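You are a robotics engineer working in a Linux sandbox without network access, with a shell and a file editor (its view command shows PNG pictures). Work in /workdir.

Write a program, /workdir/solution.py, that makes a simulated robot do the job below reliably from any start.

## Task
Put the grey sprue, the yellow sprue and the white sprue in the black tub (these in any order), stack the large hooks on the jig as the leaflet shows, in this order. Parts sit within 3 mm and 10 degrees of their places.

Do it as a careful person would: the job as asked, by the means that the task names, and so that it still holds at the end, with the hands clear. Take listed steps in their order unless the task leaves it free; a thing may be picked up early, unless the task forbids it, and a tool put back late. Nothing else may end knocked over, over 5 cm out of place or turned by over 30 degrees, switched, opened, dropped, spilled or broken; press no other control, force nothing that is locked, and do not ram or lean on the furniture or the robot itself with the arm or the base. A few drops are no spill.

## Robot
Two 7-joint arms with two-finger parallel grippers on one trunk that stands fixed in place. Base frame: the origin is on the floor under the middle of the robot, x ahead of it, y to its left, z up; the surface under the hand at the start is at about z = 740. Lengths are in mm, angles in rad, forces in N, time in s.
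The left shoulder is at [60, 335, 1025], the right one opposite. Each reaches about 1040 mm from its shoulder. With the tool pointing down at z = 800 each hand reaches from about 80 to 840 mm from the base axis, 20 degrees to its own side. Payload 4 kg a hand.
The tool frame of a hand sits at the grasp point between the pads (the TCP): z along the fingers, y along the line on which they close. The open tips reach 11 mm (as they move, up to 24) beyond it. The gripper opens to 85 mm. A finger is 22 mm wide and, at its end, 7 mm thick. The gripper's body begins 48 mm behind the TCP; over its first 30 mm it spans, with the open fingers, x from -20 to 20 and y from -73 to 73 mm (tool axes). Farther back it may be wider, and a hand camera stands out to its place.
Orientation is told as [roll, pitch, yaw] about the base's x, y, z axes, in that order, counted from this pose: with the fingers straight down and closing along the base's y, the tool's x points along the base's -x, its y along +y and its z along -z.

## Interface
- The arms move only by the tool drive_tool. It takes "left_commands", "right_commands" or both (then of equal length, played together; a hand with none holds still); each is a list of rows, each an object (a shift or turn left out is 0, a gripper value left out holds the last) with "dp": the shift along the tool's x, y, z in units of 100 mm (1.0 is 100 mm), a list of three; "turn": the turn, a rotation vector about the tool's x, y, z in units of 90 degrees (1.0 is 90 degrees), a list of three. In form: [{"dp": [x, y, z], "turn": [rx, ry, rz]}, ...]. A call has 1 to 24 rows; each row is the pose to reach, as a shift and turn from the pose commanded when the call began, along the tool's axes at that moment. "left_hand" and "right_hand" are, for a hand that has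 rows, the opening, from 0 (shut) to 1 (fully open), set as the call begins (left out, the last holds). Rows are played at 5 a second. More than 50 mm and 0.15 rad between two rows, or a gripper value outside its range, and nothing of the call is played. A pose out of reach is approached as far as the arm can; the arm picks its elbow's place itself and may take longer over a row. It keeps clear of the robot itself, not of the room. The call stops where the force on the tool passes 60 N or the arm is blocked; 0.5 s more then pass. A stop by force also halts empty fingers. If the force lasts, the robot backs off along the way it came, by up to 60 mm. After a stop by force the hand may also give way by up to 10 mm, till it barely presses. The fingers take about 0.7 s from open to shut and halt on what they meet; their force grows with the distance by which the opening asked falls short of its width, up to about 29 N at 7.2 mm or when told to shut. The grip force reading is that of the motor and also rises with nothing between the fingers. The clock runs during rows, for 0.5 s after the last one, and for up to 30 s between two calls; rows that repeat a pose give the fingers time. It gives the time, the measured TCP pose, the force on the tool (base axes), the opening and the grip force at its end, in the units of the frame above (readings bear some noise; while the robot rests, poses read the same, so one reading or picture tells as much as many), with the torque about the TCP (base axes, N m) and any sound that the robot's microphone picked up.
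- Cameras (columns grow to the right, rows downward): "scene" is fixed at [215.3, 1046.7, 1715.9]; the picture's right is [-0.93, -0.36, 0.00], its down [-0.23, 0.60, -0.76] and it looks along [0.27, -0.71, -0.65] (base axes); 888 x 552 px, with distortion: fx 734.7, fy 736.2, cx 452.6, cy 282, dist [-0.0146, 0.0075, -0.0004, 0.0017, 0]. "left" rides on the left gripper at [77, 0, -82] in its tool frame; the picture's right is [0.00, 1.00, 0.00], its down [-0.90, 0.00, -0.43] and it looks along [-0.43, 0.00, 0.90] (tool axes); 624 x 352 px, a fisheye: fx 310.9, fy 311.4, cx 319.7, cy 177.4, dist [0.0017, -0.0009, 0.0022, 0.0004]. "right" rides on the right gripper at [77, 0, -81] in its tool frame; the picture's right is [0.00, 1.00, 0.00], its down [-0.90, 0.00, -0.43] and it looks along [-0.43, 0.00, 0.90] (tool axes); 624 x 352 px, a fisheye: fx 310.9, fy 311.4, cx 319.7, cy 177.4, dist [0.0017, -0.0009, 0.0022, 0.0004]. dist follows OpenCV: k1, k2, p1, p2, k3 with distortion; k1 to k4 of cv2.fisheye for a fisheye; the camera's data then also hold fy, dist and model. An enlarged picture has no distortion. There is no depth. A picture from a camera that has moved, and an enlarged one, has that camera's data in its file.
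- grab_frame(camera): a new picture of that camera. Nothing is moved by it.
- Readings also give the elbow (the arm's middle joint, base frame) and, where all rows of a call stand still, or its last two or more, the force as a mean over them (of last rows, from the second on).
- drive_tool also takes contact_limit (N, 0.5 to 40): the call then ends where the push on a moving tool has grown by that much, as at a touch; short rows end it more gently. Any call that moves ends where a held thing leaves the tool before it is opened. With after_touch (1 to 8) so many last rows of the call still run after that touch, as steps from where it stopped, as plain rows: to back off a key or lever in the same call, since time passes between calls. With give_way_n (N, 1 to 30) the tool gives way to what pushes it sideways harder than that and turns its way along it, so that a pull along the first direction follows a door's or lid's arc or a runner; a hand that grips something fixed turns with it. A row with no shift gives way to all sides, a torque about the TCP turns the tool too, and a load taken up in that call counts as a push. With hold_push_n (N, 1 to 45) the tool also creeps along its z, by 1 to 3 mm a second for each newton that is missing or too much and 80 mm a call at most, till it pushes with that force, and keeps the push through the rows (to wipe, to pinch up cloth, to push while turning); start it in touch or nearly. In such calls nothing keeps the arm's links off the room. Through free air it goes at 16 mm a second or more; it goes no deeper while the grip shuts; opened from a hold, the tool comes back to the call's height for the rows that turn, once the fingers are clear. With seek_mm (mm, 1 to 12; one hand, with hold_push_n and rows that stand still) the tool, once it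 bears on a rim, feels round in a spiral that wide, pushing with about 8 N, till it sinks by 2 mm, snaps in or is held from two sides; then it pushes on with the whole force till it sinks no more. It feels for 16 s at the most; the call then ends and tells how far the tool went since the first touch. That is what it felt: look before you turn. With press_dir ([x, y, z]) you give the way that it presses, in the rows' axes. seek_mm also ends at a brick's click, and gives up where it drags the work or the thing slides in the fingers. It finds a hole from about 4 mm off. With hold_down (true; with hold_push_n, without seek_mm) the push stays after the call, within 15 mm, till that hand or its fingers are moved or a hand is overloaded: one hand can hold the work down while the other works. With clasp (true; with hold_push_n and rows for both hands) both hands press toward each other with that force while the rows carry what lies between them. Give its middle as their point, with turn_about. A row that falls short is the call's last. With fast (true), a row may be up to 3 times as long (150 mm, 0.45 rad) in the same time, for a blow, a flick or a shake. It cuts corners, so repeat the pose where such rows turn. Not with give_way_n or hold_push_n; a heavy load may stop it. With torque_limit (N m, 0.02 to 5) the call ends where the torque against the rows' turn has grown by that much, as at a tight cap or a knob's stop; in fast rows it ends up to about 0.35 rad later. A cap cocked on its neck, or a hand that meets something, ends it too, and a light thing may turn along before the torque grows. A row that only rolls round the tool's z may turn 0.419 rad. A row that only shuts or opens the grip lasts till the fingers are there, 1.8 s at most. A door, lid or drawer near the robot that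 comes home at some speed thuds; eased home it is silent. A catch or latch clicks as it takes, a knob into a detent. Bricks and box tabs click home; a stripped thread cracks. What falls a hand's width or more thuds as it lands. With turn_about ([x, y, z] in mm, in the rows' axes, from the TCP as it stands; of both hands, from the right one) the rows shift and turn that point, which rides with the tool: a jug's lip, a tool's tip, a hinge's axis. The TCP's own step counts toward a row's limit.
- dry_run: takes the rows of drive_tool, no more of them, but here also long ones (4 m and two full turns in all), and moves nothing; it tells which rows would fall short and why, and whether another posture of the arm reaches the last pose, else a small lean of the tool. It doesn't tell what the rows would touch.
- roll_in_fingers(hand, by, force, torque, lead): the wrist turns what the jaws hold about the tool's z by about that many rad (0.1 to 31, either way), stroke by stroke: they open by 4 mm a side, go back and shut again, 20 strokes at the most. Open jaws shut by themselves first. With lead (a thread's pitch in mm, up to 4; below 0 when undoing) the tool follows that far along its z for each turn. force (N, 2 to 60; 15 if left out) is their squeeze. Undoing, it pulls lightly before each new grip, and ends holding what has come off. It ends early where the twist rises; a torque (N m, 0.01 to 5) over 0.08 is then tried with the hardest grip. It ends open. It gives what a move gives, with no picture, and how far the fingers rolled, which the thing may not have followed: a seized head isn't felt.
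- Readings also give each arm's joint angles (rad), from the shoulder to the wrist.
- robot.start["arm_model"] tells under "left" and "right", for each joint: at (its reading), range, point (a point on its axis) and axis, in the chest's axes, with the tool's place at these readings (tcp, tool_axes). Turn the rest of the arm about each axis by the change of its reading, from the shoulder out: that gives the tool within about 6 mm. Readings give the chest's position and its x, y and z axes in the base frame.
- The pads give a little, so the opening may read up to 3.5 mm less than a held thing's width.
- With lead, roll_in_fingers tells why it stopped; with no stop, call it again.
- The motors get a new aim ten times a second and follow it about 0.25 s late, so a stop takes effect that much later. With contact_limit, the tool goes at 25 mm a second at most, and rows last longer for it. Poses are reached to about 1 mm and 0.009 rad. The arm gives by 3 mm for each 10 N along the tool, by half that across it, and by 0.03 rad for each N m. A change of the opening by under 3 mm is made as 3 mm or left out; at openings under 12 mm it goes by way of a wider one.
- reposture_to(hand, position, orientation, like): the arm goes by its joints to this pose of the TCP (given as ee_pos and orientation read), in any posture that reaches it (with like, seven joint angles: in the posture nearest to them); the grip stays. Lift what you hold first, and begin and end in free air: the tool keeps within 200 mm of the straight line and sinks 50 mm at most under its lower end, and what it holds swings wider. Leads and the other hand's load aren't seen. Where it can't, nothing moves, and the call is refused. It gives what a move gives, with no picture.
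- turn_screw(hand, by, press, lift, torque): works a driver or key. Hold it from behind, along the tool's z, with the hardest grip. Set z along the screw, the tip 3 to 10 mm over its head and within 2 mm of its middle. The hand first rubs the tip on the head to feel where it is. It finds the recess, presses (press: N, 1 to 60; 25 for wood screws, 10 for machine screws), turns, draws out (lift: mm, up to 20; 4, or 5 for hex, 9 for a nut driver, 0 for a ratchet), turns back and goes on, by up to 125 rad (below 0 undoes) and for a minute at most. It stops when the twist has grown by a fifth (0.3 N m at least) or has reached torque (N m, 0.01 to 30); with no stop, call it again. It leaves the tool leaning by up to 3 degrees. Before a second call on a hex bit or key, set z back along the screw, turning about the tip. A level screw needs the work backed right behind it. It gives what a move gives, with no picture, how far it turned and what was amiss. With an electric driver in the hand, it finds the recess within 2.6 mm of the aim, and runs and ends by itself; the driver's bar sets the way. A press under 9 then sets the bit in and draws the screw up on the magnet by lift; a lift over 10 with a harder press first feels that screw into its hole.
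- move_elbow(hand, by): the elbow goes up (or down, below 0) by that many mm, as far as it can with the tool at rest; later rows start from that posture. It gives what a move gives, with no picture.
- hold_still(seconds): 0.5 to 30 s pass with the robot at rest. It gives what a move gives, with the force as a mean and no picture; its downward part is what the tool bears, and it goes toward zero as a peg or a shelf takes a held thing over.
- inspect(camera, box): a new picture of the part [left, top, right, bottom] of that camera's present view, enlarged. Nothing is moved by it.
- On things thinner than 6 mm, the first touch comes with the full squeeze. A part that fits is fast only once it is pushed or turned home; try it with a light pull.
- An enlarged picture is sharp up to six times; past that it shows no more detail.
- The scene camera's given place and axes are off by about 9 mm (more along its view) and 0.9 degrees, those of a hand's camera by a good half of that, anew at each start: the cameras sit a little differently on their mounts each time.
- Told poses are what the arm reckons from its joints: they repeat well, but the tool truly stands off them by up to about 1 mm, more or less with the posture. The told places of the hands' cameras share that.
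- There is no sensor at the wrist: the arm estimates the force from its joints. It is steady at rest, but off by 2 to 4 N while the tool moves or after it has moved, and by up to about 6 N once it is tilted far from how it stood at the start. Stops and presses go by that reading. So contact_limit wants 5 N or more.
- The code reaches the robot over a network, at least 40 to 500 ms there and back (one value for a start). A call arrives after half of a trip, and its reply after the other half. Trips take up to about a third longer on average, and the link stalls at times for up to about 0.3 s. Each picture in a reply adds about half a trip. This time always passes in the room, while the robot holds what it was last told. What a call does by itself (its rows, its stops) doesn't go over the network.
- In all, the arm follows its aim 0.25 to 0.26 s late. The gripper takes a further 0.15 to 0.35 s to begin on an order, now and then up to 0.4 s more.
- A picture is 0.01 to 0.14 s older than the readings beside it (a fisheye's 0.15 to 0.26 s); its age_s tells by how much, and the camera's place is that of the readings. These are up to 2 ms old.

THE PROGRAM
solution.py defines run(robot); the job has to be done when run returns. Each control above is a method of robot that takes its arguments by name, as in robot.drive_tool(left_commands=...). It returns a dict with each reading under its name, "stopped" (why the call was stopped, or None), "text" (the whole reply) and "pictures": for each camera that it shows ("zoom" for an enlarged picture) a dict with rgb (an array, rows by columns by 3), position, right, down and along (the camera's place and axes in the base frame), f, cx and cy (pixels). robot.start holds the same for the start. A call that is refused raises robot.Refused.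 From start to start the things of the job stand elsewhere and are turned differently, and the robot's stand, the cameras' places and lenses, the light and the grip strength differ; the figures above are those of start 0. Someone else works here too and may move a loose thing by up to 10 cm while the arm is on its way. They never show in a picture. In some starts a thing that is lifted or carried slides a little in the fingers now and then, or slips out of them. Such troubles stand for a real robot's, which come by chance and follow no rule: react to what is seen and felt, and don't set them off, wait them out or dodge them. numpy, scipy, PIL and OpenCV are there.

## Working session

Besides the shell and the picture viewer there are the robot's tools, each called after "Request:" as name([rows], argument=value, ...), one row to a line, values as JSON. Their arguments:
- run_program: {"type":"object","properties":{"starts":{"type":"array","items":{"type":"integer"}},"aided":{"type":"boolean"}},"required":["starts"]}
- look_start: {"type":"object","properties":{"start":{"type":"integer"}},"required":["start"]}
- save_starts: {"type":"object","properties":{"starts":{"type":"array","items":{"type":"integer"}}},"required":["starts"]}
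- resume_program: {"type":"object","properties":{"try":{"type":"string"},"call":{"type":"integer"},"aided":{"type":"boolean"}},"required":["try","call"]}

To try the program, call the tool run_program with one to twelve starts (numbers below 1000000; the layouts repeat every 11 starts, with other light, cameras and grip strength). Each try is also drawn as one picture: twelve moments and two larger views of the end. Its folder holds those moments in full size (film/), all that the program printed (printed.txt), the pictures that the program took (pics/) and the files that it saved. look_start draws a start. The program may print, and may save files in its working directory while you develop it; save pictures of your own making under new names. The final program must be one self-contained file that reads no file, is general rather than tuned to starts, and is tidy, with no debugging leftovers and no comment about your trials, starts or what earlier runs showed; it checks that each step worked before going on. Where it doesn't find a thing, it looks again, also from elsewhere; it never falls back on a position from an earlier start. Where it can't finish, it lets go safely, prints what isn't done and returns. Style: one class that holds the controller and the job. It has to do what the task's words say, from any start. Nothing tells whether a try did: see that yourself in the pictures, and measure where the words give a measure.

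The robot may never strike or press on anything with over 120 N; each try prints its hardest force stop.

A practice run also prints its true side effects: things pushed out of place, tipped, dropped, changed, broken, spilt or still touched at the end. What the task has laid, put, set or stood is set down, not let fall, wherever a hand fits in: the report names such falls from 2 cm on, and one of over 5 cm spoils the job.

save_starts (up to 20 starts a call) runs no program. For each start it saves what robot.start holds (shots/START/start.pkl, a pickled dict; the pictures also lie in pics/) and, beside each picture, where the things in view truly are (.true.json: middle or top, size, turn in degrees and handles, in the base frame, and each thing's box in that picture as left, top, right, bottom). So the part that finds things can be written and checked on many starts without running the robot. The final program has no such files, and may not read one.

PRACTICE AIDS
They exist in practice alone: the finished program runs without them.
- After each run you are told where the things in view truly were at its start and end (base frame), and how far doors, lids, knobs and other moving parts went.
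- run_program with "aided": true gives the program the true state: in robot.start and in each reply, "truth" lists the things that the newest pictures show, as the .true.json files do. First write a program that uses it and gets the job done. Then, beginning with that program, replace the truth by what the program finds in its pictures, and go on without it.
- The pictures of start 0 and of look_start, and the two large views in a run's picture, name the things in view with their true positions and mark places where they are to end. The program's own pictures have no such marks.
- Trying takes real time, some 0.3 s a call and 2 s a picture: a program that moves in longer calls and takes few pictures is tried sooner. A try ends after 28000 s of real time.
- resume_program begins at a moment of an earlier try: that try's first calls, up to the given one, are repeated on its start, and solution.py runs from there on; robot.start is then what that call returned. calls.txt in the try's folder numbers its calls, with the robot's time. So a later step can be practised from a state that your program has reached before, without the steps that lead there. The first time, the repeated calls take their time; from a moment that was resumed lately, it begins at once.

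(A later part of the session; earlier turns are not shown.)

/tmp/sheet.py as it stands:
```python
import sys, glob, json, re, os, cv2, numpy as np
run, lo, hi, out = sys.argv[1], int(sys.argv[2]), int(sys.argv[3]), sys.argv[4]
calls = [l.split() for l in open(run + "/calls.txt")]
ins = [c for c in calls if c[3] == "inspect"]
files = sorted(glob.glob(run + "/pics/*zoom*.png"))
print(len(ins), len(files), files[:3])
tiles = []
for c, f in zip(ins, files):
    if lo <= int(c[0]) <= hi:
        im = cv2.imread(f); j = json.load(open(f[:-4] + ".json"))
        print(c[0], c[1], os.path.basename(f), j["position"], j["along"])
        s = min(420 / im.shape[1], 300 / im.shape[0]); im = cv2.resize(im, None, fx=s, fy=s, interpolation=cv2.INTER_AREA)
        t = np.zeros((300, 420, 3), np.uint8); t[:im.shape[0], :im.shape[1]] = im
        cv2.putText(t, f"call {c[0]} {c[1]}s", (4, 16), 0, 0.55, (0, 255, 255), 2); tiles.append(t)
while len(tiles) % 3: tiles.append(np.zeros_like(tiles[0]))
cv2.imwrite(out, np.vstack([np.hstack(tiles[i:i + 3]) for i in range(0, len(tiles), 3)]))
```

View /tmp/s202b.png

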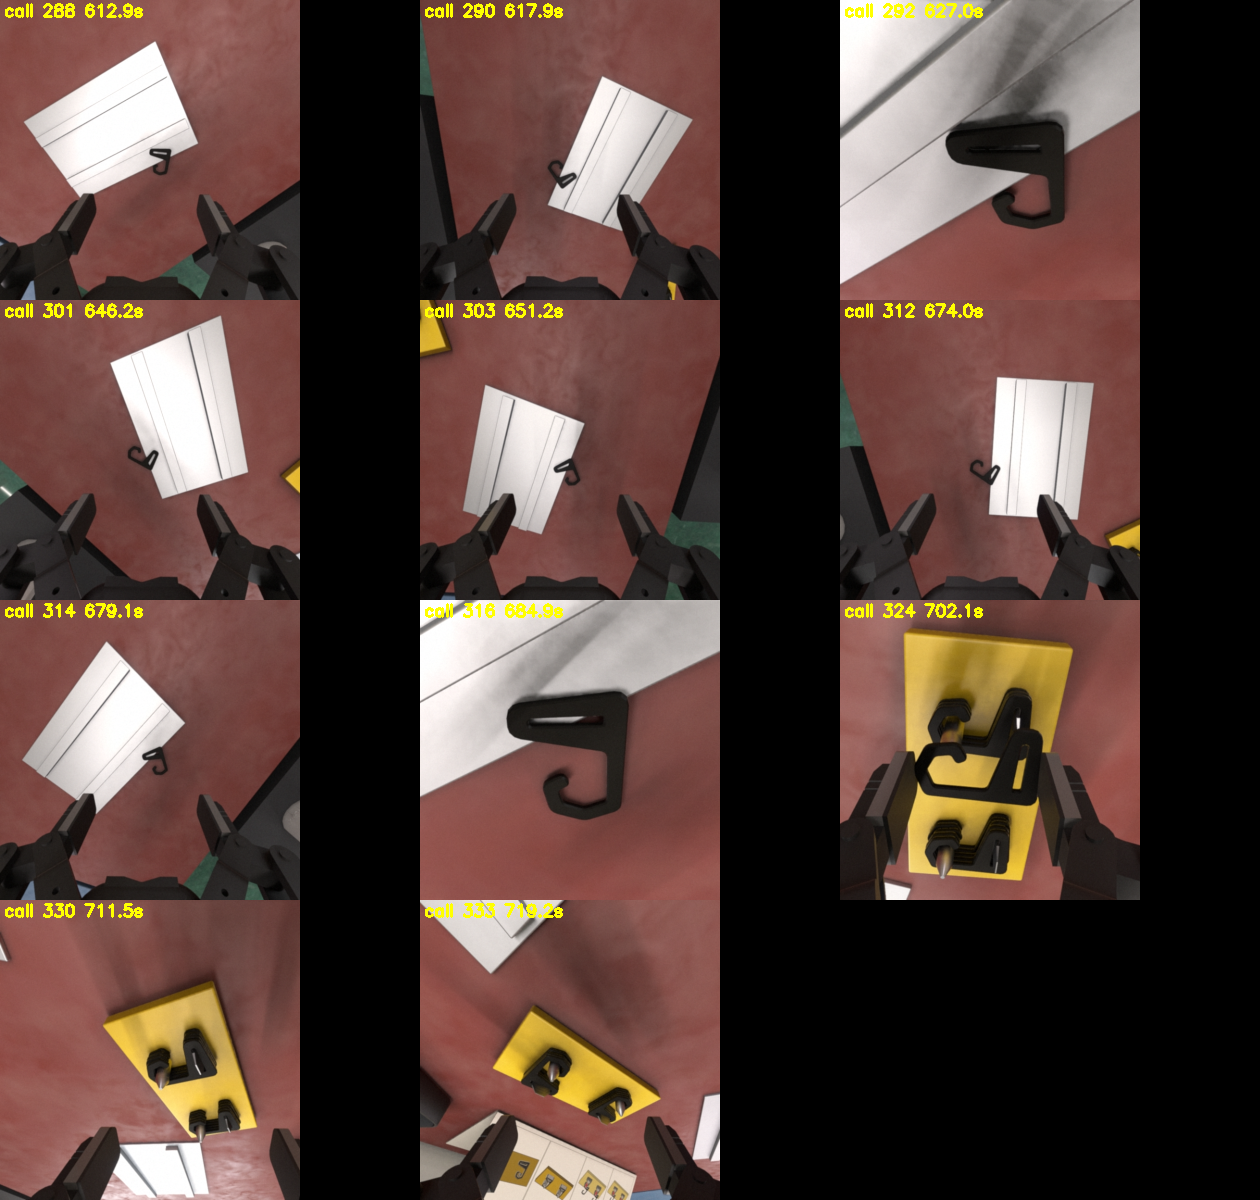

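```bash
cd /workdir && python3 /tmp/sheet.py runs/030_start202 128 170 /tmp/s202a.png; sed -n 135,156p runs/030_start202/calls.txt | tr '\n' ';'; echo; python3 /tmp/sheet.py runs/030_start204 255 285 /tmp/s204.png;  sed -n 255,285p runs/030_start204/calls.txt | tr '\n' ';'
```

```text
85 85 ['runs/030_start202/pics/004_zoom.png', 'runs/030_start202/pics/006_zoom.png', 'runs/030_start202/pics/010_zoom.png']
131 298.9 160_zoom.png [663.5, 75.6, 899.8] [-0.1402, 0.4085, -0.9019]
137 309.8 167_zoom.png [559.6, -19.0, 889.0] [0.4341, 0.5926, -0.6785]
140 317.5 171_zoom.png [668.9, 258.2, 889.6] [-0.0835, -0.7308, -0.6774]
142 320.7 173_zoom.png [523.7, 528.9, 899.4] [-0.2006, -0.3925, -0.8976]
152 336.8 184_zoom.png [498.6, 533.2, 997.8] [-0.0237, -0.3009, -0.9534]
154 341.8 186_zoom.png [537.2, 387.0, 997.0] [-0.1725, 0.2423, -0.9548]
156 348.0 188_zoom.png [498.7, -234.6, 898.3] [0.064, 0.4367, -0.8974]
162 359.7 195_zoom.png [751.9, 82.4, 899.3] [-0.4296, -0.0859, -0.8989]
168 370.6 201_zoom.png [667.5, 258.9, 889.1] [-0.0812, -0.7317, -0.6769]
135 307.0 s drive_tool;136 309.6 s drive_tool;137 309.8 s inspect;138 315.3 s drive_tool;139 317.3 s drive_tool;140 317.5 s inspect;141 320.6 s drive_tool;142 320.7 s inspect;143 322.3 s drive_tool;144 324.5 s drive_tool;145 326.9 s drive_tool;146 328.4 s drive_tool;147 329.0 s drive_tool;148 330.9 s drive_tool;149 333.6 s drive_tool;150 334.8 s drive_tool;151 336.6 s drive_tool;152 336.8 s inspect;153 341.7 s drive_tool;154 341.8 s inspect;155 347.9 s drive_tool;156 348.0 s inspect;
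76 76 ['runs/030_start204/pics/004_zoom.png', 'runs/030_start204/pics/006_zoom.png', 'runs/030_start204/pics/010_zoom.png']
255 609.4 296_zoom.png [253.1, 235.8, 889.0] [0.6997, -0.2305, -0.6762]
257 614.2 298_zoom.png [529.9, -154.8, 923.1] [-0.0595, -0.0989, -0.9933]
264 628.1 305_zoom.png [462.9, 225.4, 900.7] [-0.4197, 0.0276, -0.9073]
270 637.5 311_zoom.png [465.5, 227.0, 898.6] [-0.4454, 0.0163, -0.8952]
276 648.9 318_zoom.png [504.6, 72.2, 888.5] [-0.489, 0.5486, -0.6782]
279 657.4 321_zoom.png [254.1, 236.1, 889.8] [0.6966, -0.2278, -0.6804]
282 666.3 324_zoom.png [544.6, 318.5, 915.6] [0.0264, 0.243, -0.9696]
255 609.4 s inspect;256 613.9 s drive_tool;257 614.2 s inspect;258 616.3 s drive_tool;259 617.9 s drive_tool;260 620.4 s drive_tool;261 622.8 s drive_tool;262 624.4 s drive_tool;263 627.8 s drive_tool;264 628.1 s inspect;265 630.5 s drive_tool;266 631.8 s drive_tool;267 633.5 s drive_tool;268 635.5 s drive_tool;269 637.1 s drive_tool;270 637.5 s inspect;271 639.9 s drive_tool;272 641.7 s drive_tool;273 644.5 s drive_tool;274 645.9 s drive_tool;275 648.6 s drive_tool;276 648.9 s inspect;277 654.8 s drive_tool;278 657.1 s drive_tool;279 657.4 s inspect;280 663.2 s drive_tool;281 666.0 s drive_tool;282 666.3 s inspect;283 668.6 s drive_tool;284 670.2 s drive_tool;285 672.6 s drive_tool;
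```

```bash
cd /workdir && python3 /tmp/sheet.py runs/030_start202 276 280 /tmp/a.png >/dev/null; python3 /tmp/sheet.py runs/030_start202 142 154 /tmp/b.png >/dev/null; python3 /tmp/sheet.py runs/030_start204 264 276 /tmp/c.png >/dev/null; python3 -c "
import cv2, numpy as np
cv2.imwrite('/tmp/abc.png', np.vstack([cv2.imread('/tmp/%s.png' % k) for k in 'bac']))"
```

```text
(no output)
```

View /tmp/abc.png

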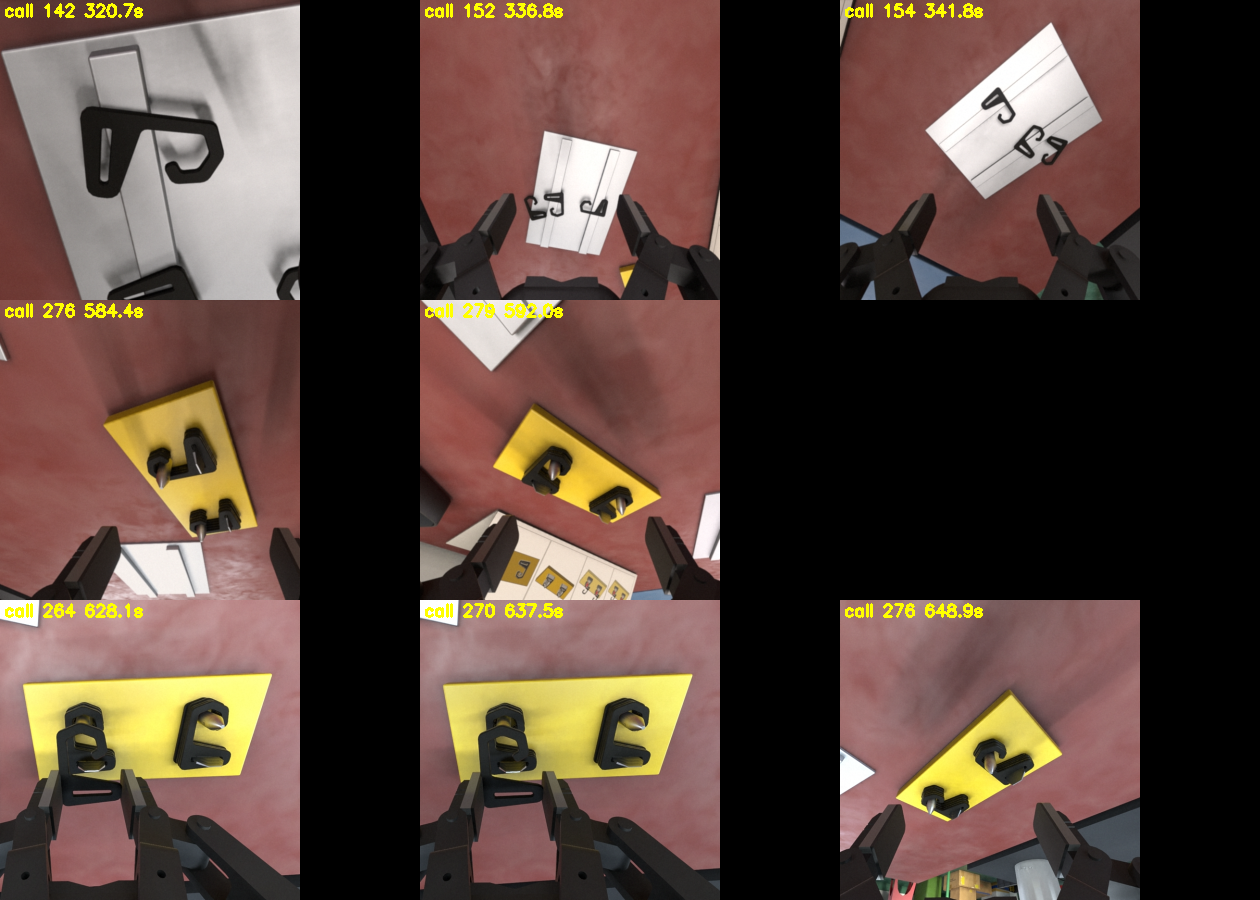

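```bash
cd /workdir && python3 - <<'EOF'
import glob
for run in sorted(glob.glob("runs/03[01]_start2*")):
    calls = [l.split() for l in open(run + "/calls.txt")]
    t = [0.0] + [float(c[1]) for c in calls]
    seq = []
    for k, c in enumerate(calls):
        if c[3] == "inspect":
            if len(seq) >= 8 or any(d < 0.95 for _, d in seq):
                print(run[-3:], "calls", seq[0][0], "-", seq[-1][0], [d for _, d in seq])
            seq = []
        else:
            seq.append((int(c[0]), round(t[k + 1] - t[k], 1)))
EOF
python3 /tmp/sheet.py runs/030_start200 50 80 /tmp/s200.png
```

```text
200 calls 53 - 62 [7.1, 4.7, 1.4, 2.2, 2.3, 1.2, 1.8, 2.2, 1.1, 2.0]
201 calls 255 - 265 [3.5, 2.3, 2.2, 1.5, 2.1, 1.5, 2.2, 2.3, 1.5, 3.8, 4.9]
201 calls 288 - 302 [9.1, 1.3, 1.5, 2.3, 2.5, 1.4, 5.5, 0.9, 1.5, 2.2, 2.4, 1.4, 5.7, 1.4, 5.0]
202 calls 143 - 151 [1.6, 2.2, 2.4, 1.5, 0.6, 1.9, 2.7, 1.2, 1.8]
202 calls 280 - 287 [9.0, 1.5, 2.0, 1.2, 2.8, 1.2, 1.4, 1.7]
202 calls 293 - 300 [6.9, 1.4, 2.0, 1.2, 2.3, 1.2, 1.5, 2.6]
202 calls 304 - 311 [10.7, 1.4, 2.0, 1.2, 2.8, 1.2, 1.4, 2.0]
208 calls 267 - 277 [3.5, 2.4, 2.5, 1.6, 1.8, 1.6, 2.4, 2.4, 1.6, 3.8, 5.4]
209 calls 52 - 62 [9.5, 1.5, 2.3, 2.4, 1.5, 3.2, 1.5, 2.3, 2.4, 1.3, 1.8]
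209 calls 199 - 204 [1.8, 2.3, 2.6, 1.4, 5.7, 0.9]
209 calls 252 - 253 [5.8, 0.9]
210 calls 95 - 105 [16.0, 1.4, 2.2, 2.4, 1.4, 3.2, 1.4, 2.2, 2.4, 1.4, 1.2]
210 calls 257 - 262 [1.5, 2.2, 2.2, 1.4, 5.4, 0.8]
79 79 ['runs/030_start200/pics/005_zoom.png', 'runs/030_start200/pics/008_zoom.png', 'runs/030_start200/pics/012_zoom.png']
50 109.6 064_zoom.png [771.9, 123.3, 900.7] [-0.4015, -0.143, -0.9047]
52 113.5 067_zoom.png [717.2, 27.7, 899.7] [-0.074, 0.4253, -0.902]
63 139.6 081_zoom.png [694.0, 76.5, 1009.5] [0.0122, 0.0792, -0.9968]
65 143.2 083_zoom.png [676.0, 101.0, 1009.5] [0.0795, -0.0135, -0.9967]
68 159.9 087_zoom.png [751.2, 67.4, 918.1] [-0.1076, 0.1459, -0.9834]
70 163.4 089_zoom.png [763.8, 104.6, 918.4] [-0.176, -0.0661, -0.9822]
78 185.0 099_zoom.png [831.2, -109.1, 923.3] [-0.1127, -0.0685, -0.9913]
```

View /tmp/s200.png

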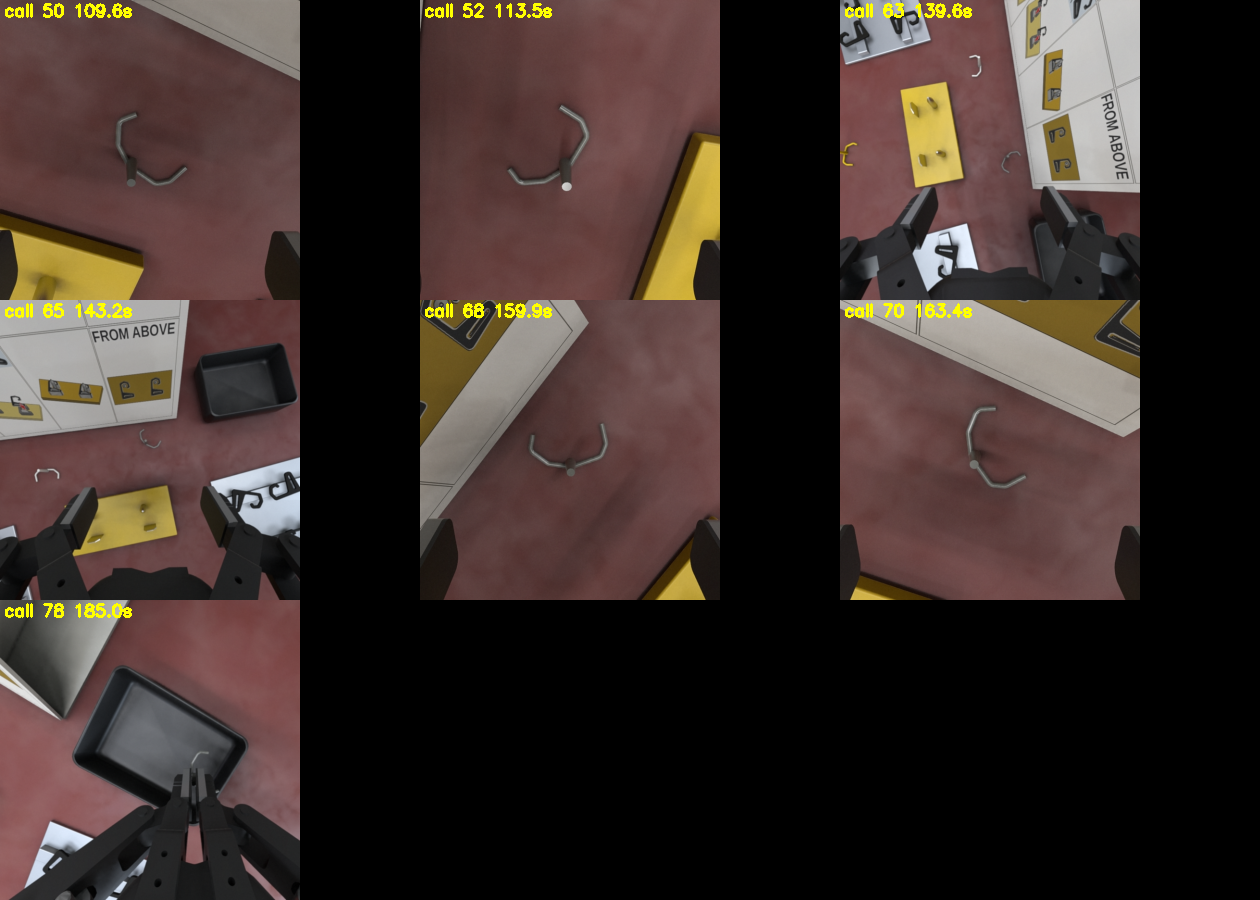

